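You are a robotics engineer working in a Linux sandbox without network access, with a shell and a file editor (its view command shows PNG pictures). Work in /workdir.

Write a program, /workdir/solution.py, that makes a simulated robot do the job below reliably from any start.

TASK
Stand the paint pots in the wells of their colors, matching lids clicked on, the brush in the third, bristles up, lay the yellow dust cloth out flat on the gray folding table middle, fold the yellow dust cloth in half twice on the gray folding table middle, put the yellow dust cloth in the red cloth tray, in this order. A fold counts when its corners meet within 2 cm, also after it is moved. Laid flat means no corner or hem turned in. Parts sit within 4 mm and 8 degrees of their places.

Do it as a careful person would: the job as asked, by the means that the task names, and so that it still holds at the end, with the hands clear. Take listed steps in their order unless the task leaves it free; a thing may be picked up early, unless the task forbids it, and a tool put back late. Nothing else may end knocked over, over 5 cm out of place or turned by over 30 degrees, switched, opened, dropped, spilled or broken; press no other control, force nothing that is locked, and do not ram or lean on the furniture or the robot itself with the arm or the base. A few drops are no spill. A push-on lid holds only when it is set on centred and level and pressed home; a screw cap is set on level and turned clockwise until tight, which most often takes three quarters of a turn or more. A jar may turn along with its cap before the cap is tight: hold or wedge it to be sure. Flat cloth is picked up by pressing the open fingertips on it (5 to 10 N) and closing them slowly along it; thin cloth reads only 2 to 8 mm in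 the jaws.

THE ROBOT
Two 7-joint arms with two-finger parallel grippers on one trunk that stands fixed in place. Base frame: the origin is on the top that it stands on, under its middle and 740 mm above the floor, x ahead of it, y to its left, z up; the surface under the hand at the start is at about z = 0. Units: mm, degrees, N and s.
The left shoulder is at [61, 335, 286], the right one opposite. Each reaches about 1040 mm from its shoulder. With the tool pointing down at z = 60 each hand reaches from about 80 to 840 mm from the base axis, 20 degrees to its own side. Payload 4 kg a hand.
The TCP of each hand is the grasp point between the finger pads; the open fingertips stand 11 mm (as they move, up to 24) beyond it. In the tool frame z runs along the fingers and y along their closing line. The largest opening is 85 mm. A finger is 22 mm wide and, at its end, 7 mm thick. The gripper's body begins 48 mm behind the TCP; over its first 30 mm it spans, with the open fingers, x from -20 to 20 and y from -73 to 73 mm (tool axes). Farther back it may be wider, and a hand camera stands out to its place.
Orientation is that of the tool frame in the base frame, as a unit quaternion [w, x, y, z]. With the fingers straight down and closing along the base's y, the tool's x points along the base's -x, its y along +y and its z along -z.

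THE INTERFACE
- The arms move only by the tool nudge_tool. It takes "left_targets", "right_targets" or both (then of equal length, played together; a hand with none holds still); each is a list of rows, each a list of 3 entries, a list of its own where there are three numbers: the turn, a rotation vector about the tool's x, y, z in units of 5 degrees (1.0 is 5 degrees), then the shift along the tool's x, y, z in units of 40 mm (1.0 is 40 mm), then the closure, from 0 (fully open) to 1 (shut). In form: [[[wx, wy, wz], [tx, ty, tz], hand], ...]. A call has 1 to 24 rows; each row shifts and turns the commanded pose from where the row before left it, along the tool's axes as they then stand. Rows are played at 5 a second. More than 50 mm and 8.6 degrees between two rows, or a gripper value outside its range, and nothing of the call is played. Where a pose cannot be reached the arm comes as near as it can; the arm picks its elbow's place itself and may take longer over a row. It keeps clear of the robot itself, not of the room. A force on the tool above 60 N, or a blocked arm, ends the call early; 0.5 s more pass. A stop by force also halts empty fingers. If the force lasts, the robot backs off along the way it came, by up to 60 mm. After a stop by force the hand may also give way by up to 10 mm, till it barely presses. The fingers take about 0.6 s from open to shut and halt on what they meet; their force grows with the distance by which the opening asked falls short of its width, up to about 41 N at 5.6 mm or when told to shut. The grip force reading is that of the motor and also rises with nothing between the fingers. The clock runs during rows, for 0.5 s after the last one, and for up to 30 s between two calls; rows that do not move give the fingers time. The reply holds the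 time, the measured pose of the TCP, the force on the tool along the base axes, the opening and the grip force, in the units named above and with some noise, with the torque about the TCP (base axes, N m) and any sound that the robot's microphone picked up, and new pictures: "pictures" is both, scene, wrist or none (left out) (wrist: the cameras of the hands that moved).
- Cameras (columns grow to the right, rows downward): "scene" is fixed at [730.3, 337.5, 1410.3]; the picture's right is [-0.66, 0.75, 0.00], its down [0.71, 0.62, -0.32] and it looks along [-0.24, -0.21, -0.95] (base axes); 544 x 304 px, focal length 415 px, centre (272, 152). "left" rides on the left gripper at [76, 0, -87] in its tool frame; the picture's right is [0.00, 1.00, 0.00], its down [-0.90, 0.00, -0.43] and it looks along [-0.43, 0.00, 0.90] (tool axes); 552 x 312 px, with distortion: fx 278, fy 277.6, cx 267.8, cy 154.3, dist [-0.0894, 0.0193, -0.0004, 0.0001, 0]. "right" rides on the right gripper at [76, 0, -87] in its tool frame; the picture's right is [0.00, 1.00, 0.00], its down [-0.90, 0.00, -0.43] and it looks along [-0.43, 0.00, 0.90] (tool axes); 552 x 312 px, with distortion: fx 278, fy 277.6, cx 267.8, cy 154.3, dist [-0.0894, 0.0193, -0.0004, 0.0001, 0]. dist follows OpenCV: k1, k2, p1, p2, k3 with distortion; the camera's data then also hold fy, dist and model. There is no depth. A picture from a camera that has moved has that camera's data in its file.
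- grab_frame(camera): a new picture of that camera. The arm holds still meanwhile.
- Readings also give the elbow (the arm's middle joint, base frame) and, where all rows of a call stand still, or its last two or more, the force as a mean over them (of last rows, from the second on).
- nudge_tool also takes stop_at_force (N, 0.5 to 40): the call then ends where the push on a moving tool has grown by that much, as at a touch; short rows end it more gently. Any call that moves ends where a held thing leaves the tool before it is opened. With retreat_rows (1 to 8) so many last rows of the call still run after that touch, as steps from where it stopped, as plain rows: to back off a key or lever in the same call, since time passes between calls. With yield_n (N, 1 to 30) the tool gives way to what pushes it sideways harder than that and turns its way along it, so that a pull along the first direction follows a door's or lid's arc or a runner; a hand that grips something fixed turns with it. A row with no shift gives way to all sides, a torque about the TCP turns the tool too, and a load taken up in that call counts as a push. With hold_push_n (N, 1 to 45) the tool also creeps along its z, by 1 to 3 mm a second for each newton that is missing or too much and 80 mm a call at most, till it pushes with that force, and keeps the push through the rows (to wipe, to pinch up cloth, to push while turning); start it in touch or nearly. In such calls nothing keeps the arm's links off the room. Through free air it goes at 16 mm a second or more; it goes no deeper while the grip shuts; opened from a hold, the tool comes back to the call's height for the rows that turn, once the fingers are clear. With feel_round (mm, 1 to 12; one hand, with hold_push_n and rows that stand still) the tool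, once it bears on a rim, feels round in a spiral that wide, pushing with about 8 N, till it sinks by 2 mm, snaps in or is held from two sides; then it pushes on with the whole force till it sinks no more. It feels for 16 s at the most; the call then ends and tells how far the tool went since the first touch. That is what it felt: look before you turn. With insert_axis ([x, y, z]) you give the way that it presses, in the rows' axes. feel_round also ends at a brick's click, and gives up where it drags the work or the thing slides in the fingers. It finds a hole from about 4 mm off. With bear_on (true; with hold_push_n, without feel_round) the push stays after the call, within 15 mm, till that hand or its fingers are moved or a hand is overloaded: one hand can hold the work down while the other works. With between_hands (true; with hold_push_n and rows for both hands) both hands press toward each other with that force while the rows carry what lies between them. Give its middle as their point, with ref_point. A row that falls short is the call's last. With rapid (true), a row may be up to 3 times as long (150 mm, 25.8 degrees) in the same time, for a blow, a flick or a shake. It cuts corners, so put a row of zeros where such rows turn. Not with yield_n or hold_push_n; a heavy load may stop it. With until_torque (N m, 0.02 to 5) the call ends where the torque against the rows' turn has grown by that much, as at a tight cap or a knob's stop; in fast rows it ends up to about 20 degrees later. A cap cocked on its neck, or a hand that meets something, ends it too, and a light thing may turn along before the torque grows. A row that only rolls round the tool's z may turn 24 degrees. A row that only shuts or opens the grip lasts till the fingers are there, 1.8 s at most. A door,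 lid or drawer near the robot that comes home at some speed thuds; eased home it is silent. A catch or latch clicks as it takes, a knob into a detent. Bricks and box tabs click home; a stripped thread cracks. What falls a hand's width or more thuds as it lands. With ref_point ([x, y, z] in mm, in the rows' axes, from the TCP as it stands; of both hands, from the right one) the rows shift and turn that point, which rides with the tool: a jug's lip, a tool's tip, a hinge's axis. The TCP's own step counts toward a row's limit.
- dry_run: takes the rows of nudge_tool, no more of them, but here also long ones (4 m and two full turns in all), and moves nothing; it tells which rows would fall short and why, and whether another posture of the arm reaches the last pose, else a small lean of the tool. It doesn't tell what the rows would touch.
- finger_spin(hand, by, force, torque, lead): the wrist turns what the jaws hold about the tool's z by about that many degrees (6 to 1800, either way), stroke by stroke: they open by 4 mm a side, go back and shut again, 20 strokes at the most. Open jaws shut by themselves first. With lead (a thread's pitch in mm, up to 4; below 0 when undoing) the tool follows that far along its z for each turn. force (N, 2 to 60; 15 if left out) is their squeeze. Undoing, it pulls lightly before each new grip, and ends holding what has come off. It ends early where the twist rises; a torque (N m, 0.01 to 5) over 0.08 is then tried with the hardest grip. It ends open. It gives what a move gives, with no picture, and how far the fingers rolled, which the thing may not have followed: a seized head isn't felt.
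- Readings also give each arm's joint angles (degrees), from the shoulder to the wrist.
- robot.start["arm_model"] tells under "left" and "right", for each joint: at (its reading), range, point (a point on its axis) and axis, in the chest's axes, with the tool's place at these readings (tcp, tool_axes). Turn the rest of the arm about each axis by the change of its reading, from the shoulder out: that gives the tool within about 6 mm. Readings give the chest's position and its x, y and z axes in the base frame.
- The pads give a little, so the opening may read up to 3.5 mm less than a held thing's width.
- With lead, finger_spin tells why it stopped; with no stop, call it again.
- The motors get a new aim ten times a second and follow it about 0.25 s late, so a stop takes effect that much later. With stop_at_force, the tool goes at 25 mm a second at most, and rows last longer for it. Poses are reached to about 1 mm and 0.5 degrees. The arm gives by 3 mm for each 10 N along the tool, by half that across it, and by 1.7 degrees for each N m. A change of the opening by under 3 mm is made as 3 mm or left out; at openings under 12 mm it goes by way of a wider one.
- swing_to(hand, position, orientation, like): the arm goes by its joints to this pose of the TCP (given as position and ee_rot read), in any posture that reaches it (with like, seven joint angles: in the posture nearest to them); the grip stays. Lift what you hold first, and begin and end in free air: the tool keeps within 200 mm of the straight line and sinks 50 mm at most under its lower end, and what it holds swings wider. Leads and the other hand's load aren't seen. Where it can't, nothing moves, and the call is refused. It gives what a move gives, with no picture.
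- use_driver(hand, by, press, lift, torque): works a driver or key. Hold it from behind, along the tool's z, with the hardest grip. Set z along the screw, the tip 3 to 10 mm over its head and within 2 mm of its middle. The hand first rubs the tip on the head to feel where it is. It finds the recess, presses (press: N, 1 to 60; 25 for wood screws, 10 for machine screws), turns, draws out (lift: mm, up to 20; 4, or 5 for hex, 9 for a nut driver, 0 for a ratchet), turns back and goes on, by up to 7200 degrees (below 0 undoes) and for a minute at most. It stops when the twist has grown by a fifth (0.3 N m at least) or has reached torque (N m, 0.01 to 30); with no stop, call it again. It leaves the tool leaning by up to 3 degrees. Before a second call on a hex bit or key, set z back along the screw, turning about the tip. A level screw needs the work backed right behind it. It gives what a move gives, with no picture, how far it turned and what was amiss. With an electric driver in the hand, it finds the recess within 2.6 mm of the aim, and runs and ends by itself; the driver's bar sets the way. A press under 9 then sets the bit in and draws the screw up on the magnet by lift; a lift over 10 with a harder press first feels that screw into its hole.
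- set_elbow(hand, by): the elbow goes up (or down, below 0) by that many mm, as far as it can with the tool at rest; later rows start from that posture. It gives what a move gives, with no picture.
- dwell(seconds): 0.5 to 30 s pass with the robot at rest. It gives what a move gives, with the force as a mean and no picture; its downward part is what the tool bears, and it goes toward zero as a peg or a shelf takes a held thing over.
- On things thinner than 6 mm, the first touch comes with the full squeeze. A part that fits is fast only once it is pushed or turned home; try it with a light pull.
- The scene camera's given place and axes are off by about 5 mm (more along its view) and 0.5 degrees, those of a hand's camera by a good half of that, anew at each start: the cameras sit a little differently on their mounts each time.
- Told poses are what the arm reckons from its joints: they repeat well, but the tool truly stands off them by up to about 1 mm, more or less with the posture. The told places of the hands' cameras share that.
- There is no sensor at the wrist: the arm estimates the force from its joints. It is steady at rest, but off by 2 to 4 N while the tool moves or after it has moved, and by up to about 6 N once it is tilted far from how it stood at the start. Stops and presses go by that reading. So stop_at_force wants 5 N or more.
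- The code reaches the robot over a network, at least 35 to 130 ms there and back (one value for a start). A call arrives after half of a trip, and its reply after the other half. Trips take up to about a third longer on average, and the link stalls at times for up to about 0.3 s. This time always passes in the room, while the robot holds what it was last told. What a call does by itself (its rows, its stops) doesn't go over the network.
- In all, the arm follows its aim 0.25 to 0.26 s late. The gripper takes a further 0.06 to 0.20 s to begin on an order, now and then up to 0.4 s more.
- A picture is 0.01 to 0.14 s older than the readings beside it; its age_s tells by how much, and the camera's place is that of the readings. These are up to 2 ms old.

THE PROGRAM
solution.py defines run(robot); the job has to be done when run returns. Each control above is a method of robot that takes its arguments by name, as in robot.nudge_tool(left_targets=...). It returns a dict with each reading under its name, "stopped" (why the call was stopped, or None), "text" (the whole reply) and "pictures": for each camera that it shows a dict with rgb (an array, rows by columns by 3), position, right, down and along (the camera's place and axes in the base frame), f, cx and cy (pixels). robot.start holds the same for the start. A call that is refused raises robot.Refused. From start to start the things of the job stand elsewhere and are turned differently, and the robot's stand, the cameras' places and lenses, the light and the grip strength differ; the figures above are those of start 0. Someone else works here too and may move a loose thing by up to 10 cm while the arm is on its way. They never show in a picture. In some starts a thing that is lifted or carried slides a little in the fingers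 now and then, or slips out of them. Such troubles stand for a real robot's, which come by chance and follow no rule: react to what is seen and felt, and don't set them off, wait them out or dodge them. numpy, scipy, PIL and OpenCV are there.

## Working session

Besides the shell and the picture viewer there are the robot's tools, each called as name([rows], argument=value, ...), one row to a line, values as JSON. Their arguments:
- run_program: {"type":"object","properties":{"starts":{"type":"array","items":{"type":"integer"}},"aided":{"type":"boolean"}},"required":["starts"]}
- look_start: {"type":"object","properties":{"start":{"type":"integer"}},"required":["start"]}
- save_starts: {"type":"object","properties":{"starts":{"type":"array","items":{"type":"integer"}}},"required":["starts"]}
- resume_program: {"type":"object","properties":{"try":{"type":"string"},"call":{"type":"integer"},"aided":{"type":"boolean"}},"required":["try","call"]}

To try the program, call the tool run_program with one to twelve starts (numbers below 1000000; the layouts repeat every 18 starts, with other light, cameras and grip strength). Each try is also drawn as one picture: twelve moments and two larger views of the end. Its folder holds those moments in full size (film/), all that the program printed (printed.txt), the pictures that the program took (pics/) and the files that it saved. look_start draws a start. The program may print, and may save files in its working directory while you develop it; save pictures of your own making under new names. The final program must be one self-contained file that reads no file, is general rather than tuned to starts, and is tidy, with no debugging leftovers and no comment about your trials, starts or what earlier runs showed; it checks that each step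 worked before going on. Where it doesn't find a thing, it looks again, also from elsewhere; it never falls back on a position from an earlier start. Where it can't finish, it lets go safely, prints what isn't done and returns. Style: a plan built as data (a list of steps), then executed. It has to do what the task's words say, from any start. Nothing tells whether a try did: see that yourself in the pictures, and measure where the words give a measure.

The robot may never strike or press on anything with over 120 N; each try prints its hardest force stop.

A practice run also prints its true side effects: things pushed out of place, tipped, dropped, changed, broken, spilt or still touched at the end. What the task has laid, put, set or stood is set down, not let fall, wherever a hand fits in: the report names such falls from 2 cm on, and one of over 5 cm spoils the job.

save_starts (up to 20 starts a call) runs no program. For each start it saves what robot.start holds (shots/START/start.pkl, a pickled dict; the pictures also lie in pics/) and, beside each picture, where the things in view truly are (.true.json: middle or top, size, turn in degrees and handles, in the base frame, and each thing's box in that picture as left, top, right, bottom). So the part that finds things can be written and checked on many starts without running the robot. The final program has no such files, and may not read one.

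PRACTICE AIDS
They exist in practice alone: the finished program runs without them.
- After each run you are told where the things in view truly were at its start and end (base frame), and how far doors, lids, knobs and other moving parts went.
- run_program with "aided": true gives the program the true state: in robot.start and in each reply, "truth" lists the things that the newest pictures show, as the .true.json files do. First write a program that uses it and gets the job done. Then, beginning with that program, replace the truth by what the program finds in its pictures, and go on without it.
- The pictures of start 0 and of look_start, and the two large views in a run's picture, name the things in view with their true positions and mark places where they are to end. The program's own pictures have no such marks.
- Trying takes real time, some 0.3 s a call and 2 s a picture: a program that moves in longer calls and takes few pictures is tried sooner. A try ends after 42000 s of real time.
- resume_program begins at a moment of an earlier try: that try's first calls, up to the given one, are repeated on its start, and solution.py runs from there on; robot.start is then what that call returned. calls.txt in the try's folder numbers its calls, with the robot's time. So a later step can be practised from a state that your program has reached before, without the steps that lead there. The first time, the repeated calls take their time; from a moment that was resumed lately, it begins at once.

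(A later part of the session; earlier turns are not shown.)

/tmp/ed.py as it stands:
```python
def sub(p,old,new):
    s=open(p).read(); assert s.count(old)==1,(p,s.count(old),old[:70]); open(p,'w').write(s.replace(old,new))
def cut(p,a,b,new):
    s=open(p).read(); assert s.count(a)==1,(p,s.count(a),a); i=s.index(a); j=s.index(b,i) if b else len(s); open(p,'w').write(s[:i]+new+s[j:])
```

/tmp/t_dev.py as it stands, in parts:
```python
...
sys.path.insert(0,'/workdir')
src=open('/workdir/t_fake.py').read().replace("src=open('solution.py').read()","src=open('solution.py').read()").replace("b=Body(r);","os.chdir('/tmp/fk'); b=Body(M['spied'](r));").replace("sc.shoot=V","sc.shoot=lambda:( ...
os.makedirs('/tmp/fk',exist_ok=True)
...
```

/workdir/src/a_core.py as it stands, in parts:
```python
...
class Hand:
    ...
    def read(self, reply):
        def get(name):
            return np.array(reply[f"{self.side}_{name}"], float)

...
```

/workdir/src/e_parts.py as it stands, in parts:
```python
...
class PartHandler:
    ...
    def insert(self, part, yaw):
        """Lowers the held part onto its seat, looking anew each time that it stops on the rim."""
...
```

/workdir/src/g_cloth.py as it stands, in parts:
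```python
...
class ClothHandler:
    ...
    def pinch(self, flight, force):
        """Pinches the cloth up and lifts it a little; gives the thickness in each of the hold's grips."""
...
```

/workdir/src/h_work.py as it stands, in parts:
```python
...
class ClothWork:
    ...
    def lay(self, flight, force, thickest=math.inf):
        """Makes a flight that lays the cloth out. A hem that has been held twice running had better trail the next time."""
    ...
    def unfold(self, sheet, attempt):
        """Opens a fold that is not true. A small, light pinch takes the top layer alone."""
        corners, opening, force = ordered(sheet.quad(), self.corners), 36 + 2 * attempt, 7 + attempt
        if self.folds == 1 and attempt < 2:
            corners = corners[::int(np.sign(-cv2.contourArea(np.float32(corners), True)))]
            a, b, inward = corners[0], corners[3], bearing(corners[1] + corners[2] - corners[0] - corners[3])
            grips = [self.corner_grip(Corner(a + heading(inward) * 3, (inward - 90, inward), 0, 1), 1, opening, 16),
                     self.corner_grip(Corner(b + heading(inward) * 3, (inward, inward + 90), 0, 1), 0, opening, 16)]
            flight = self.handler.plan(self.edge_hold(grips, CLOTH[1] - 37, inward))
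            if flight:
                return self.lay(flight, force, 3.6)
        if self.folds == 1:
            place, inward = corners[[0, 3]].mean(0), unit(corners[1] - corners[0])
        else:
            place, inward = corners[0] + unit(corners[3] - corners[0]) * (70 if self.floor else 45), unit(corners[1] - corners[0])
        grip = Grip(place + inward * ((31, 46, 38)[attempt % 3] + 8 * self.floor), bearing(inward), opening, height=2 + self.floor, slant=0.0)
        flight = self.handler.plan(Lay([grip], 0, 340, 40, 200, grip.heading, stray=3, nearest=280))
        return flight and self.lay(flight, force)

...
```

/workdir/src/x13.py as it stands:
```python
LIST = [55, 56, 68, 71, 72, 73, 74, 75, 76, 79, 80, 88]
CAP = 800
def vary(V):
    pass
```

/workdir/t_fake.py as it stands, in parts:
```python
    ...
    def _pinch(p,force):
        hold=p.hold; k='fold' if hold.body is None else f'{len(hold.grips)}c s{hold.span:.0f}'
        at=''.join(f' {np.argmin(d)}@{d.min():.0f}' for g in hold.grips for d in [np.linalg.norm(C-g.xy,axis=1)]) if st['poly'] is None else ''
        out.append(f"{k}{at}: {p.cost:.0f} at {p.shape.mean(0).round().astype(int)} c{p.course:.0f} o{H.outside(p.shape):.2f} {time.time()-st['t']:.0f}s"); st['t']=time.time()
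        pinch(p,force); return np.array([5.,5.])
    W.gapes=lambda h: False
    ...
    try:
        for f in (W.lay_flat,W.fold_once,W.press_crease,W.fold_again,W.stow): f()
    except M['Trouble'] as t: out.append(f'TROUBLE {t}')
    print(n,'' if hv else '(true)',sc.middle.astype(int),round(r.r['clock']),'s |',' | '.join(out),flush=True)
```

```bash
cd /workdir && python3 - <<'EOF'
s=open('t_fake.py').read()
s=s.replace("""        for f in (W.lay_flat,W.fold_once,W.press_crease,W.fold_again,W.stow): f()
""","""        seq=dict(h=(W.lay_flat,W.fold_once,W.lay_flat,W.fold_once),q=(W.lay_flat,W.fold_once,W.fold_again,W.lay_flat),t=(W.lay_flat,W.fold_once,W.fold_again,W.stow,W.lay_flat))
        for f in seq.get(os.environ.get('SEQ'),(W.lay_flat,W.fold_once,W.press_crease,W.fold_again,W.stow)): f()
""").replace("pinch(p,force); return np.array([5.,5.])","pinch(p,force); return np.array([5.,5.] if force>12 else [2.5]*len(hold.grips))")
open('t_fake.py','w').write(s)
EOF
(SEQ=h timeout 570 python3 t_fake.py 0 3 6 9 11 12 > /tmp/f1.txt 2>&1 & (SEQ=q timeout 300 python3 t_fake.py 2 5 15; SEQ=t timeout 270 python3 t_fake.py 1 10 4) > /tmp/f2.txt 2>&1; wait); cat /tmp/f1.txt /tmp/f2.txt | cut -c1-430; cat /tmp/t_dev.py
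```

```text
0  [200 100] 206 s | 2c s243 2@25 3@34: 9 at [230 100] c-45 o0.03 6s | fold: 4 at [240  70] c-15 o0.00 5s | 2c s235: 21 at [230  40] c90 o0.10 6s | 2c s243: 8 at [250 100] c-60 o0.04 9s | fold: 3 at [240  70] c-15 o0.00 5s
3  [250  50] 224 s | 2c s161 2@35 3@62: 10 at [230  80] c-45 o0.03 9s | 2c s243: 20 at [270  80] c30 o0.03 4s | fold: 6 at [250  80] c45 o0.00 5s | 2c s235: 8 at [270  50] c-105 o0.00 5s | fold: 2 at [270  20] c-30 o0.00 5s
6  [200 150] 178 s | 2c s243 2@32 3@31: 9 at [230 120] c-45 o0.05 5s | fold: 5 at [280 150] c-15 o0.00 4s | 2c s235: 16 at [230  90] c105 o0.09 4s | fold: 12 at [220 120] c30 o0.00 5s
9  [150  50] 216 s | 2c s243 2@32 3@33: 17 at [230  80] c-45 o0.13 4s | fold: 5 at [230  20] c-30 o0.01 5s | 1c s0: 1 at [240  50] c105 o0.07 2s | 2c s243: 12 at [230  80] c-45 o0.13 4s | fold: 5 at [230  20] c-30 o0.01 5s
11  [250 150] 212 s | 2c s243 2@33 3@35: 12 at [270 180] c-30 o0.03 4s | fold: 4 at [270 120] c-15 o0.00 4s | 2c s235: 68 at [210  60] c105 o0.18 2s | 2c s243: 13 at [250  60] c90 o0.17 10s | fold: 3 at [270 150] c30 o0.00 5s
12  [250 100] 200 s | 2c s243 2@33 3@34: 5 at [270 100] c-45 o0.02 5s | fold: 3 at [270  70] c-15 o0.00 5s | 1c s0: 0 at [280 100] c105 o0.03 7s | 2c s243: 6 at [270 100] c-45 o0.02 8s | fold: 3 at [270  70] c-15 o0.00 5s
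2  [150 100] 244 s | 2c s243 2@33 3@27: 12 at [230 100] c-45 o0.11 4s | fold: 5 at [230  70] c-15 o0.00 5s | fold: 2 at [230 100] c-120 o0.00 2s | 1c s0: 1 at [240 100] c90 o0.00 2s | 2c s243: 12 at [230 100] c-45 o0.11 7s
5  [250  50] 261 s | 2c s191 2@36 3@32: 10 at [270  50] c-60 o0.01 4s | 2c s243: 5 at [290  50] c90 o0.00 6s | fold: 2 at [270  20] c30 o0.00 5s | fold: 2 at [270  50] c60 o0.00 2s | 1c s0: 0 at [260  50] c120 o0.02 2s | 2c s243: 5 at [270  50] c-60 o0.01 9s
15  [200 150] 227 s | 2c s243 2@36 3@32: 14 at [210 120] c-45 o0.04 5s | fold: 9 at [280 180] c-15 o0.00 4s | fold: 5 at [220 150] c-60 o0.00 2s | 1c s0: 0 at [260 150] c-105 o0.03 2s | 2c s243: 13 at [210 120] c-45 o0.04 10s
1  [200 100] 275 s | 2c s243 2@33 3@35: 10 at [230 130] c-45 o0.05 4s | fold: 3 at [240  70] c-15 o0.00 5s | fold: 2 at [240 130] c-105 o0.00 2s | tray:0 | 1c s0: 1 at [280 100] c-120 o0.09 4s | 2c s243: 10 at [230 130] c-45 o0.05 10s
10  [250 100] 287 s | 2c s243 2@33 3@34: 5 at [270 100] c-45 o0.02 5s | fold: 3 at [270  70] c-15 o0.00 5s | fold: 2 at [270 100] c-120 o0.00 2s | SWING | tray:0 | 1c s0: 0 at [280 130] c-165 o0.07 5s | 2c s243: 6 at [270 100] c-45 o0.02 5s
4  [200 150] 356 s | 2c s191 2@34 3@72: 11 at [250 120] c-45 o0.06 4s | 2c s243: 18 at [290  90] c90 o0.18 5s | 2c s243: 8 at [250 120] c-45 o0.08 14s | fold: 5 at [280 150] c-15 o0.00 4s | fold: 3 at [220 120] c-105 o0.00 2s | tray:3 | 1c s0: 0 at [280 150] c90 o0.00 4s | 2c s243: 8 at [250 120] c-45 o0.08 9s
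import sys,os
sys.path.insert(0,'/workdir')
src=open('/workdir/t_fake.py').read().replace("src=open('solution.py').read()","src=open('solution.py').read()").replace("b=Body(r);","os.chdir('/tmp/fk'); b=Body(M['spied'](r));").replace("sc.shoot=V","sc.shoot=lambda:(b.robot.grab_frame('left'),V())[1]")
os.makedirs('/tmp/fk',exist_ok=True)
exec(src)
```

```bash
cd /workdir && python3 - <<'EOF'
import sys; sys.path.insert(0,'/tmp')
from ed import *
sub('src/h_work.py',"            if flight:\n                return self.lay(flight, force, 3.6)","            if flight and flight.cost < 35:\n                return self.lay(flight, force, 3.6)")
open('src/x13.py','w').write("LIST = [83, 85, 86, 87, 89, 90, 91, 92, 93, 94, 95, 96]\nCAP = 900\ndef vary(V):\n    pass\n")
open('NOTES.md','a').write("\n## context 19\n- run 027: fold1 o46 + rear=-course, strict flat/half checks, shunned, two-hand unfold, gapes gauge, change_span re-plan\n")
EOF
./build.sh src/dev.py src/x13.py src/dev2.py && SEQ=h timeout 300 python3 /tmp/t_dev.py 3 2>&1 | tail -3 | cut -c1-300; timeout 300 python3 /tmp/t_dev.py 10 2>&1 | tail -3 | cut -c1-300
```

```text
3  [250  50] 224 s | 2c s161 2@35 3@62: 10 at [230  80] c-45 o0.03 8s | 2c s243: 20 at [270  80] c30 o0.03 4s | fold: 6 at [250  80] c45 o0.00 4s | 2c s235: 8 at [270  50] c-105 o0.00 5s | fold: 2 at [270  20] c-30 o0.00 4s
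10  [250 100] 230 s | 2c s243 2@33 3@34: 5 at [270 100] c-45 o0.02 5s | fold: 3 at [270  70] c-15 o0.00 5s | fold: 2 at [270 100] c-120 o0.00 3s | tray:0
```

run_program(starts=[83,85,86,87,89,90,91,92,93,94,95,96], aided=true)

```text
start 83: the program ran to its end; ended at 902 s after 512 calls; force stops 0; side effects: none; picture: runs/027_start83/film.png
truly, at the start (base frame, mm): cream paint pot middle [648.0, 468.0, 25.0], turned 75.0 degrees; green paint pot middle [521.0, 474.0, 25.0], turned -144.0 degrees; stubby touch-up brush middle [526.0, 271.0, 46.0], turned -156.0 degrees; cream pot lid middle [650.0, 353.0, 7.0], turned -156.0 degrees; green pot lid middle [435.0, 459.0, 7.0], turned -165.0 degrees; yellow dust cloth middle [290.0, 200.0, 21.0], its own corners [[340.0, 246.0, 1.0], [241.0, 299.0, 1.0], [182.0, 134.0, 1.0], [395.0, 114.0, 1.0]], 33% lying open; gray folding table middle top [250.0, 150.0, 0.0], turned 180.0 degrees; red cloth tray inside top [530.0, -6.0, 4.0], turned 164.0 degrees; red cloth tray middle [530.0, -6.0, 15.0], turned 164.0 degrees; pot holder middle [650.0, 184.0, 11.0], turned 180.0 degrees
truly, at the end (base frame, mm): stubby touch-up brush middle [585.0, 177.0, 51.0], turned -163.0 degrees; cream pot lid middle [710.0, 177.0, 54.0], turned -157.0 degrees; green pot lid middle [647.0, 177.0, 54.0], turned -168.0 degrees; yellow dust cloth middle [250.0, 60.0, 1.0], its own corners [[111.0, -106.0, 1.0], [368.0, -89.0, 1.0], [390.0, 226.0, 1.0], [115.0, 228.0, 1.0]], 100% lying open; gray folding table middle top [250.0, 150.0, 0.0], turned 180.0 degrees; red cloth tray inside top [530.0, -6.0, 4.0], turned 164.0 degrees; red cloth tray middle [530.0, -6.0, 15.0], turned 164.0 degrees; orange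 t-shirt middle [-197.0, -212.0, 44.0], its own corners (two of the hem, then the upper outer ends) [[-205.0, -118.0, 3.0], [-179.0, -222.0, 2.0], [-326.0, -131.0, 12.0], [-138.0, -143.0, 1.0]], the middle of its top edge [-229.0, -322.0, 5.0], 12% lying open; pot holder middle [651.0, 184.0, 11.0], turned -180.0 degrees; folded orange t-shirt middle [-236.0, 138.0, 29.0], turned -179.0 degrees; folded orange t-shirt middle [-243.0, 120.0, 9.0], turned 179.0 degrees
truly, parts that move: glue gun trigger slides from 0 (shut) to 12 (open) mm: -0 at the start, -0 to -0 on the way, -0 at the end
fold the cloth in half: the first fold is not true
CAP

start 85: the program ran to its end; ended at 901 s after 530 calls; force stops 0; side effects: touch cloth is still touched; picture: runs/027_start85/film.png
truly, at the start (base frame, mm): cream paint pot middle [728.0, 247.0, 25.0], turned 1.0 degrees; green paint pot middle [496.0, 302.0, 25.0], turned 179.0 degrees; stubby touch-up brush middle [500.0, 68.0, 46.0], turned -161.0 degrees; cream pot lid middle [622.0, 193.0, 7.0], turned 5.0 degrees; green pot lid middle [481.0, 141.0, 7.0], turned 95.0 degrees; yellow dust cloth middle [178.0, 42.0, 18.0], its own corners [[233.0, 102.0, 1.0], [106.0, 147.0, 1.0], [87.0, -17.0, 2.0], [304.0, -47.0, 1.0]], 35% lying open; gray folding table middle top [250.0, 50.0, 0.0], turned -180.0 degrees; red cloth tray inside top [561.0, -166.0, 4.0], turned 172.0 degrees; red cloth tray middle [561.0, -166.0, 15.0], turned 172.0 degrees; pot holder middle [650.0, 84.0, 11.0], turned -180.0 degrees
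truly, at the end (base frame, mm): cream pot lid middle [712.0, 75.0, 54.0], turned 5.0 degrees; yellow dust cloth middle [264.0, 46.0, 2.0], its own corners [[267.0, -116.0, 1.0], [127.0, 124.0, 1.0], [127.0, 124.0, 3.0], [262.0, -112.0, 5.0]], 53% lying open; gray folding table middle top [250.0, 50.0, 0.0], turned -180.0 degrees; red cloth tray inside top [561.0, -166.0, 4.0], turned 172.0 degrees; red cloth tray middle [561.0, -166.0, 15.0], turned 172.0 degrees; pot holder middle [650.0, 84.0, 11.0], turned 180.0 degrees; shop rag middle [524.0, -602.0, 143.0], its own corners [[421.0, -535.0, 143.0], [427.0, -673.0, 143.0], [623.0, -665.0, 143.0], [617.0, -528.0, 145.0]], 100% lying open; glue gun trigger middle [317.0, -694.0, 162.0], slid to -0.0 (shut 0.0, open 12.0); hot glue gun middle [334.0, -724.0, 162.0], turned 90.0 degrees
truly, parts that move: glue gun trigger slides from 0 (shut) to 12 (open) mm: -0 at the start, -0 to -0 on the way, -0 at the end
fold the cloth in half again: the second fold is not true
CAP

start 86: the program ran to its end; ended at 900 s after 502 calls; force stops 0; side effects: touch cloth is still touched; picture: runs/027_start86/film.png
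truly, at the start (base frame, mm): cream paint pot middle [520.0, 325.0, 25.0], turned 148.0 degrees; green paint pot middle [612.0, 319.0, 25.0], turned 138.0 degrees; stubby touch-up brush middle [430.0, 185.0, 46.0], turned -152.0 degrees; cream pot lid middle [524.0, 227.0, 7.0], turned -108.0 degrees; green pot lid middle [449.0, 115.0, 7.0], turned -173.0 degrees; yellow dust cloth middle [222.0, 102.0, 22.0], its own corners [[286.0, 146.0, 1.0], [184.0, 219.0, 14.0], [129.0, 52.0, 12.0], [291.0, -36.0, 1.0]], 29% lying open; gray folding table middle top [200.0, 100.0, 0.0], turned -180.0 degrees; red cloth tray inside top [529.0, -94.0, 4.0], turned 144.0 degrees; red cloth tray middle [529.0, -94.0, 15.0], turned 144.0 degrees; pot holder middle [600.0, 134.0, 11.0], turned -180.0 degrees
truly, at the end (base frame, mm): stubby touch-up brush middle [535.0, 125.0, 51.0], turned -144.0 degrees; cream pot lid middle [661.0, 127.0, 54.0], turned -65.0 degrees; green pot lid middle [597.0, 127.0, 54.0], turned -144.0 degrees; yellow dust cloth middle [242.0, 26.0, 9.0], its own corners [[106.0, -12.0, 2.0], [371.0, -81.0, 1.0], [217.0, 88.0, 1.0], [113.0, -10.0, 1.0]], 41% lying open; red cloth tray inside top [529.0, -94.0, 4.0], turned 144.0 degrees; red cloth tray middle [529.0, -94.0, 15.0], turned 144.0 degrees; pot holder middle [601.0, 134.0, 11.0], turned -180.0 degrees; folded orange t-shirt middle [-286.0, 88.0, 29.0], turned -179.0 degrees; folded orange t-shirt middle [-293.0, 70.0, 9.0], turned 179.0 degrees
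truly, parts that move: glue gun trigger slides from 0 (shut) to 12 (open) mm: -0 at the start, -0 to -0 on the way, -0 at the end
fold the cloth in half again: the first fold is not true
press the crease: the first fold is not true
fold the cloth in half: the first fold is not true
CAP

start 87: the program ran to its end; ended at 570 s after 355 calls; force stops 0; side effects: none; picture: runs/027_start87/film.png
truly, at the start (base frame, mm): cream paint pot middle [265.0, 386.0, 25.0], turned -178.0 degrees; green paint pot middle [432.0, 110.0, 25.0], turned 92.0 degrees; stubby touch-up brush middle [453.0, 203.0, 46.0], turned -151.0 degrees; cream pot lid middle [550.0, 287.0, 7.0], turned 173.0 degrees; green pot lid middle [470.0, 501.0, 7.0], turned -127.0 degrees; yellow dust cloth middle [174.0, 125.0, 24.0], its own corners [[189.0, 202.0, 1.0], [76.0, 198.0, 15.0], [125.0, 39.0, 14.0], [312.0, 70.0, 1.0]], 29% lying open; gray folding table middle top [200.0, 150.0, 0.0], turned 180.0 degrees; red cloth tray inside top [489.0, -58.0, 4.0], turned -167.0 degrees; red cloth tray middle [489.0, -58.0, 15.0], turned -167.0 degrees; pot holder middle [600.0, 184.0, 11.0], turned 180.0 degrees
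truly, at the end (base frame, mm): cream paint pot middle [662.0, 174.0, 30.0], turned 169.0 degrees; green paint pot middle [596.0, 175.0, 30.0], turned 94.0 degrees; stubby touch-up brush middle [536.0, 175.0, 51.0], turned -147.0 degrees; cream pot lid middle [662.0, 174.0, 54.0], turned 149.0 degrees; green pot lid middle [596.0, 175.0, 54.0], turned -134.0 degrees; yellow dust cloth middle [484.0, -53.0, 9.0], its own corners [[399.0, -14.0, 10.0], [394.0, -20.0, 5.0], [393.0, -14.0, 7.0], [397.0, -11.0, 8.0]], 26% lying open; red cloth tray inside top [489.0, -59.0, 4.0], turned -167.0 degrees; red cloth tray middle [489.0, -59.0, 15.0], turned -167.0 degrees; shop rag middle [473.0, -502.0, 143.0], its own corners [[370.0, -435.0, 143.0], [376.0, -573.0, 143.0], [573.0, -565.0, 143.0], [567.0, -428.0, 145.0]], 100% lying open; pot holder middle [600.0, 184.0, 11.0], turned 180.0 degrees; glue gun trigger middle [267.0, -594.0, 162.0], slid to -0.0 (shut 0.0, open 12.0); hot glue gun middle [284.0, -624.0, 162.0], turned 90.0 degrees; glue gun cord middle [414.0, -704.0, 161.0]
truly, parts that move: glue gun trigger slides from 0 (shut) to 12 (open) mm: -0 at the start, -0 to -0 on the way, -0 at the end
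all done

start 89: the program ran to its end; ended at 901 s after 525 calls; force stops 0; side effects: touch cloth is still touched; picture: runs/027_start89/film.png
truly, at the start (base frame, mm): cream paint pot middle [489.0, 181.0, 25.0], turned -178.0 degrees; green paint pot middle [454.0, 442.0, 25.0], turned 85.0 degrees; stubby touch-up brush middle [502.0, 97.0, 46.0], turned 153.0 degrees; cream pot lid middle [602.0, 351.0, 7.0], turned 41.0 degrees; green pot lid middle [513.0, 289.0, 7.0], turned 9.0 degrees; yellow dust cloth middle [216.0, 63.0, 19.0], its own corners [[274.0, 103.0, 1.0], [154.0, 156.0, 1.0], [104.0, 18.0, 3.0], [307.0, -66.0, 1.0]], 34% lying open; gray folding table middle top [250.0, 100.0, 0.0], turned -180.0 degrees; red cloth tray inside top [537.0, -73.0, 4.0], turned 155.0 degrees; red cloth tray middle [537.0, -73.0, 15.0], turned 155.0 degrees; pot holder middle [650.0, 134.0, 11.0], turned -180.0 degrees
truly, at the end (base frame, mm): stubby touch-up brush middle [587.0, 126.0, 51.0], turned 152.0 degrees; cream pot lid middle [711.0, 127.0, 54.0], turned 39.0 degrees; green pot lid middle [647.0, 126.0, 54.0], turned 14.0 degrees; yellow dust cloth middle [95.0, 255.0, 180.0], its own corners [[195.0, 352.0, 285.0], [6.0, 148.0, 285.0], [-1.0, 163.0, 14.0], [150.0, 358.0, 38.0]], 9% lying open; gray folding table middle top [250.0, 100.0, 0.0], turned -180.0 degrees; red cloth tray inside top [541.0, -67.0, 4.0], turned 153.0 degrees; folded orange t-shirt middle [-236.0, 88.0, 29.0], turned -179.0 degrees; folded orange t-shirt middle [-243.0, 70.0, 9.0], turned 179.0 degrees
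truly, parts that move: glue gun trigger slides from 0 (shut) to 12 (open) mm: -0 at the start, -0 to -0 on the way, -0 at the end; glue gun switch turns from -25 (shut) to 25 (open) degrees: -25 at the start, -25 to -25 on the way, -25 at the end
cream pot: the cream pot is not where it was
put the cloth in the tray: a corner of the folded cloth is not in the fingers
CAP

start 90: the program ran to its end; ended at 900 s after 499 calls; force stops 0; side effects: touch cloth is still touched; picture: runs/027_start90/film.png
truly, at the start (base frame, mm): cream paint pot middle [584.0, 293.0, 25.0], turned 178.0 degrees; green paint pot middle [469.0, 229.0, 25.0], turned 10.0 degrees; stubby touch-up brush middle [456.0, 111.0, 46.0], turned -176.0 degrees; cream pot lid middle [551.0, 454.0, 7.0], turned -146.0 degrees; green pot lid middle [432.0, 329.0, 7.0], turned -97.0 degrees; yellow dust cloth middle [228.0, 26.0, 18.0], its own corners [[260.0, 78.0, 1.0], [122.0, 89.0, 7.0], [182.0, -81.0, 1.0], [369.0, -51.0, 1.0]], 33% lying open; gray folding table middle top [200.0, 100.0, 0.0], turned 180.0 degrees; red cloth tray inside top [512.0, -107.0, 4.0], turned -164.0 degrees; red cloth tray middle [512.0, -107.0, 15.0], turned -164.0 degrees; pot holder middle [600.0, 134.0, 11.0], turned 180.0 degrees
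truly, at the end (base frame, mm): stubby touch-up brush middle [535.0, 125.0, 51.0], turned -177.0 degrees; cream pot lid middle [662.0, 126.0, 54.0], turned -144.0 degrees; green pot lid middle [595.0, 125.0, 54.0], turned -97.0 degrees; yellow dust cloth middle [234.0, 70.0, 5.0], its own corners [[130.0, -13.0, 2.0], [190.0, 194.0, 1.0], [186.0, 188.0, 4.0], [130.0, -2.0, 10.0]], 39% lying open; gray folding table middle top [200.0, 100.0, 0.0], turned 180.0 degrees; red cloth tray inside top [512.0, -107.0, 4.0], turned -164.0 degrees; red cloth tray middle [512.0, -107.0, 15.0], turned -164.0 degrees; pot holder middle [600.0, 134.0, 11.0], turned 180.0 degrees
fold the cloth in half: the first fold is not true
CAP

start 91: the program ran to its end; ended at 900 s after 627 calls; force stops 0; side effects: touch holder on the floor; touch pot0 on the floor; touch cloth is still touched; picture: runs/027_start91/film.png
truly, at the start (base frame, mm): cream paint pot middle [561.0, 241.0, 25.0], turned -164.0 degrees; green paint pot middle [575.0, 332.0, 25.0], turned 8.0 degrees; stubby touch-up brush middle [436.0, 114.0, 46.0], turned 163.0 degrees; cream pot lid middle [421.0, 229.0, 7.0], turned 91.0 degrees; green pot lid middle [471.0, 317.0, 7.0], turned 130.0 degrees; yellow dust cloth middle [276.0, 95.0, 21.0], its own corners [[304.0, 162.0, 1.0], [173.0, 184.0, 11.0], [199.0, -11.0, 3.0], [414.0, 54.0, 1.0]], 32% lying open; gray folding table middle top [200.0, 100.0, 0.0], turned -180.0 degrees; red cloth tray inside top [490.0, -77.0, 4.0], turned 152.0 degrees; red cloth tray middle [490.0, -77.0, 15.0], turned 152.0 degrees; pot holder middle [600.0, 134.0, 11.0], turned -180.0 degrees
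truly, at the end (base frame, mm): green paint pot middle [646.0, 171.0, 22.0], turned 45.0 degrees; stubby touch-up brush middle [521.0, 426.0, 46.0], turned 91.0 degrees; cream pot lid middle [421.0, 229.0, 7.0], turned 91.0 degrees; green pot lid middle [471.0, 317.0, 7.0], turned 130.0 degrees; yellow dust cloth middle [233.0, 72.0, 2.0], its own corners [[192.0, 226.0, 2.0], [125.0, -37.0, 3.0], [123.0, -44.0, 1.0], [191.0, 225.0, 1.0]], 52% lying open; gray folding table middle top [200.0, 100.0, 0.0], turned -180.0 degrees; red cloth tray inside top [490.0, -77.0, 4.0], turned 152.0 degrees; red cloth tray middle [490.0, -77.0, 15.0], turned 152.0 degrees; shop rag middle [474.0, -552.0, 143.0], its own corners [[371.0, -485.0, 143.0], [377.0, -623.0, 143.0], [573.0, -615.0, 143.0], [567.0, -478.0, 145.0]], 100% lying open; glue gun trigger middle [267.0, -644.0, 162.0], slid to -0.0 (shut 0.0, open 12.0); hot glue gun middle [284.0, -674.0, 162.0], turned 90.0 degrees
truly, parts that move: glue gun trigger slides from 0 (shut) to 12 (open) mm: -0 at the start, -0 to -0 on the way, -0 at the end
cream pot: the cream pot slipped from the fingers
cream pot: the cream pot was not found
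cream pot: the cream pot was not found
cream pot: the cream pot was not found
cream pot: the cream pot was not found
stand the cream pot in its well: all tries failed
green pot: the green pot does not go into its place
green pot: the green pot does not go into its place
green pot: the green pot slipped from the fingers
green pot: the green pot is not where it was
green pot: the green pot is not where it was
stand the green pot in its well: all tries failed
click the cream lid on: its pot is not in the well
click the green lid on: its pot is not in the well
brush: the brush does not go into its place
brush: the brush does not go into its place
brush: the brush does not go into its place
brush: the brush does not go into its place
brush: the brush does not go into its place
stand the brush in the third well: all tries failed
CAP

start 92: the program ran to its end; ended at 901 s after 478 calls; force stops 0; side effects: touch cloth is still touched; picture: runs/027_start92/film.png
truly, at the start (base frame, mm): cream paint pot middle [397.0, 222.0, 25.0], turned -90.0 degrees; green paint pot middle [470.0, 255.0, 25.0], turned -31.0 degrees; stubby touch-up brush middle [395.0, 141.0, 46.0], turned -159.0 degrees; cream pot lid middle [440.0, 340.0, 7.0], turned 50.0 degrees; green pot lid middle [337.0, 314.0, 7.0], turned 76.0 degrees; yellow dust cloth middle [203.0, 98.0, 17.0], its own corners [[250.0, 155.0, 1.0], [116.0, 188.0, 1.0], [115.0, 32.0, 1.0], [340.0, 14.0, 15.0]], 36% lying open; gray folding table middle top [150.0, 100.0, 0.0], turned 180.0 degrees; red cloth tray inside top [497.0, -89.0, 4.0], turned -153.0 degrees; red cloth tray middle [497.0, -89.0, 15.0], turned -153.0 degrees; pot holder middle [550.0, 134.0, 11.0], turned 180.0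 degrees
truly, at the end (base frame, mm): cream paint pot middle [611.0, 126.0, 30.0], turned -121.0 degrees; green paint pot middle [546.0, 125.0, 30.0], turned -35.0 degrees; stubby touch-up brush middle [486.0, 127.0, 51.0], turned -158.0 degrees; cream pot lid middle [611.0, 126.0, 54.0], turned 49.0 degrees; green pot lid middle [546.0, 125.0, 54.0], turned 79.0 degrees; yellow dust cloth middle [176.0, 51.0, 268.0], its own corners [[200.0, 210.0, 325.0], [142.0, -47.0, 324.0], [134.0, -73.0, 340.0], [114.0, 69.0, 114.0]], 24% lying open; red cloth tray inside top [497.0, -89.0, 4.0], turned -153.0 degrees
fold the cloth in half again: the second fold is not true
fold the cloth in half: the first fold is not true
fold the cloth in half again: the first fold is not true
CAP

start 93: the program ran to its end; ended at 901 s after 518 calls; force stops 0; side effects: touch cloth is still touched; picture: runs/027_start93/film.png
truly, at the start (base frame, mm): cream paint pot middle [507.0, 161.0, 25.0], turned -177.0 degrees; green paint pot middle [485.0, 370.0, 25.0], turned 168.0 degrees; stubby touch-up brush middle [471.0, 43.0, 46.0], turned 165.0 degrees; cream pot lid middle [535.0, 293.0, 7.0], turned 157.0 degrees; green pot lid middle [651.0, 368.0, 7.0], turned 125.0 degrees; yellow dust cloth middle [299.0, -15.0, 22.0], its own corners [[340.0, 35.0, 1.0], [207.0, 53.0, 1.0], [223.0, -98.0, 2.0], [419.0, -72.0, 36.0]], 32% lying open; red cloth tray inside top [528.0, -96.0, 4.0], turned 177.0 degrees; red cloth tray middle [528.0, -96.0, 15.0], turned 177.0 degrees; pot holder middle [650.0, 84.0, 11.0], turned 180.0 degrees
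truly, at the end (base frame, mm): cream paint pot middle [712.0, 75.0, 30.0], turned 174.0 degrees; stubby touch-up brush middle [587.0, 75.0, 51.0], turned 170.0 degrees; cream pot lid middle [712.0, 75.0, 54.0], turned 162.0 degrees; green pot lid middle [647.0, 76.0, 54.0], turned 122.0 degrees; yellow dust cloth middle [245.0, 75.0, 2.0], its own corners [[288.0, -79.0, 4.0], [98.0, 114.0, 3.0], [95.0, 113.0, 5.0], [284.0, -75.0, 5.0]], 52% lying open; gray folding table middle top [250.0, 50.0, 0.0], turned 180.0 degrees; red cloth tray inside top [528.0, -96.0, 4.0], turned 177.0 degrees; red cloth tray middle [528.0, -96.0, 15.0], turned 177.0 degrees; pot holder middle [650.0, 84.0, 11.0], turned 180.0 degrees; folded orange t-shirt middle [-236.0, 38.0, 29.0], turned -179.0 degrees; folded orange t-shirt middle [-243.0, 20.0, 9.0], turned 179.0 degrees
CAP

start 94: the program ran to its end; ended at 901 s after 493 calls; force stops 0; side effects: touch cloth is still touched; picture: runs/027_start94/film.png
truly, at the start (base frame, mm): cream paint pot middle [623.0, 383.0, 25.0], turned 22.0 degrees; green paint pot middle [291.0, 362.0, 25.0], turned -105.0 degrees; stubby touch-up brush middle [427.0, 136.0, 46.0], turned 159.0 degrees; cream pot lid middle [462.0, 297.0, 7.0], turned -90.0 degrees; green pot lid middle [458.0, 447.0, 7.0], turned 153.0 degrees; yellow dust cloth middle [247.0, 175.0, 22.0], its own corners [[306.0, 220.0, 1.0], [190.0, 243.0, 1.0], [138.0, 98.0, 2.0], [353.0, 108.0, 1.0]], 31% lying open; gray folding table middle top [200.0, 150.0, 0.0], turned 180.0 degrees; red cloth tray inside top [605.0, 20.0, 4.0], turned 180.0 degrees; red cloth tray middle [605.0, 20.0, 15.0], turned 180.0 degrees; pot holder middle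 [600.0, 184.0, 11.0], turned 180.0 degrees
truly, at the end (base frame, mm): stubby touch-up brush middle [535.0, 175.0, 51.0], turned 158.0 degrees; cream pot lid middle [662.0, 174.0, 54.0], turned -84.0 degrees; green pot lid middle [596.0, 174.0, 54.0], turned 153.0 degrees; yellow dust cloth middle [267.0, 152.0, 3.0], its own corners [[402.0, 235.0, 1.0], [266.0, -4.0, 1.0], [267.0, -9.0, 3.0], [404.0, 232.0, 2.0]], 51% lying open; gray folding table middle top [200.0, 150.0, 0.0], turned 180.0 degrees; red cloth tray inside top [605.0, 20.0, 4.0], turned 180.0 degrees; pot holder middle [600.0, 183.0, 11.0], turned -180.0 degrees
lay the cloth out flat: the way is barred: stopped in row 4 (left hand): the arm was blocked (upper arm on the other arm); the commanded pose is now the measured one
fold the cloth in half: the first fold is not true
CAP

start 95: the program ran to its end; ended at 901 s after 536 calls; force stops 0; side effects: touch cloth is still touched; picture: runs/027_start95/film.png
truly, at the start (base frame, mm): cream paint pot middle [645.0, 364.0, 25.0], turned 3.0 degrees; green paint pot middle [636.0, 174.0, 25.0], turned -71.0 degrees; stubby touch-up brush middle [504.0, 130.0, 46.0], turned -176.0 degrees; cream pot lid middle [628.0, 258.0, 7.0], turned -178.0 degrees; green pot lid middle [415.0, 322.0, 7.0], turned 129.0 degrees; yellow dust cloth middle [239.0, -48.0, 25.0], its own corners [[271.0, 24.0, 1.0], [135.0, -8.0, 1.0], [191.0, -119.0, 2.0], [361.0, -88.0, 1.0]], 26% lying open; gray folding table middle top [250.0, 50.0, 0.0], turned -180.0 degrees; red cloth tray inside top [621.0, -118.0, 4.0], turned -156.0 degrees; red cloth tray middle [621.0, -118.0, 15.0], turned -156.0 degrees; pot holder middle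 [650.0, 84.0, 11.0], turned -180.0 degrees
truly, at the end (base frame, mm): stubby touch-up brush middle [586.0, 75.0, 51.0], turned 180.0 degrees; cream pot lid middle [711.0, 76.0, 54.0], turned 175.0 degrees; green pot lid middle [647.0, 74.0, 54.0], turned 113.0 degrees; yellow dust cloth middle [251.0, 19.0, 4.0], its own corners [[266.0, 160.0, 2.0], [146.0, -63.0, 2.0], [148.0, -83.0, 3.0], [243.0, 172.0, 1.0]], 46% lying open; gray folding table middle top [250.0, 50.0, 0.0], turned -180.0 degrees; red cloth tray inside top [621.0, -118.0, 4.0], turned -156.0 degrees; pot holder middle [651.0, 84.0, 11.0], turned 180.0 degrees; folded orange t-shirt middle [-236.0, 38.0, 29.0], turned -179.0 degrees; folded orange t-shirt middle [-243.0, 20.0, 9.0], turned 179.0 degrees; red cloth tray middle [621.0, -118.0, 15.0], turned -156.0 degrees; orange t-shirt middle [-197.0, -312.0, 44.0], its own corners (two of the hem, then the upper outer ends) [[-205.0, -218.0, 3.0], [-179.0, -322.0, 2.0], [-326.0, -231.0, 12.0], [-138.0, -243.0, 1.0]], the middle of its top edge [-229.0, -422.0, 5.0], 12% lying open
cream pot: the cream pot slipped from the fingers
green lid: the green lid slipped from the fingers
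fold the cloth in half again: the first fold is not true
fold the cloth in half again: the first fold is not true
CAP

start 96: the program ran to its end; ended at 901 s after 499 calls; force stops 0; side effects: touch cloth is still touched; picture: runs/027_start96/film.png
truly, at the start (base frame, mm): cream paint pot middle [600.0, 293.0, 25.0], turned -132.0 degrees; green paint pot middle [470.0, 296.0, 25.0], turned -156.0 degrees; stubby touch-up brush middle [472.0, 199.0, 46.0], turned 178.0 degrees; cream pot lid middle [378.0, 454.0, 7.0], turned -75.0 degrees; green pot lid middle [579.0, 429.0, 7.0], turned 68.0 degrees; yellow dust cloth middle [236.0, 91.0, 21.0], its own corners [[252.0, 145.0, 1.0], [121.0, 141.0, 23.0], [195.0, -2.0, 9.0], [375.0, 55.0, 3.0]], 28% lying open; red cloth tray inside top [567.0, -36.0, 4.0], turned 168.0 degrees; red cloth tray middle [567.0, -36.0, 15.0], turned 168.0 degrees; pot holder middle [600.0, 184.0, 11.0], turned -180.0 degrees
truly, at the end (base frame, mm): stubby touch-up brush middle [536.0, 176.0, 51.0], turned -179.0 degrees; cream pot lid middle [661.0, 177.0, 54.0], turned -81.0 degrees; green pot lid middle [595.0, 176.0, 54.0], turned 73.0 degrees; yellow dust cloth middle [215.0, 133.0, 2.0], its own corners [[198.0, 342.0, 1.0], [28.0, 147.0, 1.0], [211.0, -57.0, 0.0], [412.0, 137.0, 1.0]], 90% lying open; gray folding table middle top [200.0, 150.0, 0.0], turned -180.0 degrees; red cloth tray inside top [567.0, -36.0, 4.0], turned 168.0 degrees; pot holder middle [601.0, 184.0, 11.0], turned 180.0 degrees; red cloth tray middle [567.0, -36.0, 15.0], turned 168.0 degrees
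cream pot: the cream pot slipped from the fingers
green pot: the green pot slipped from the fingers
CAP
```

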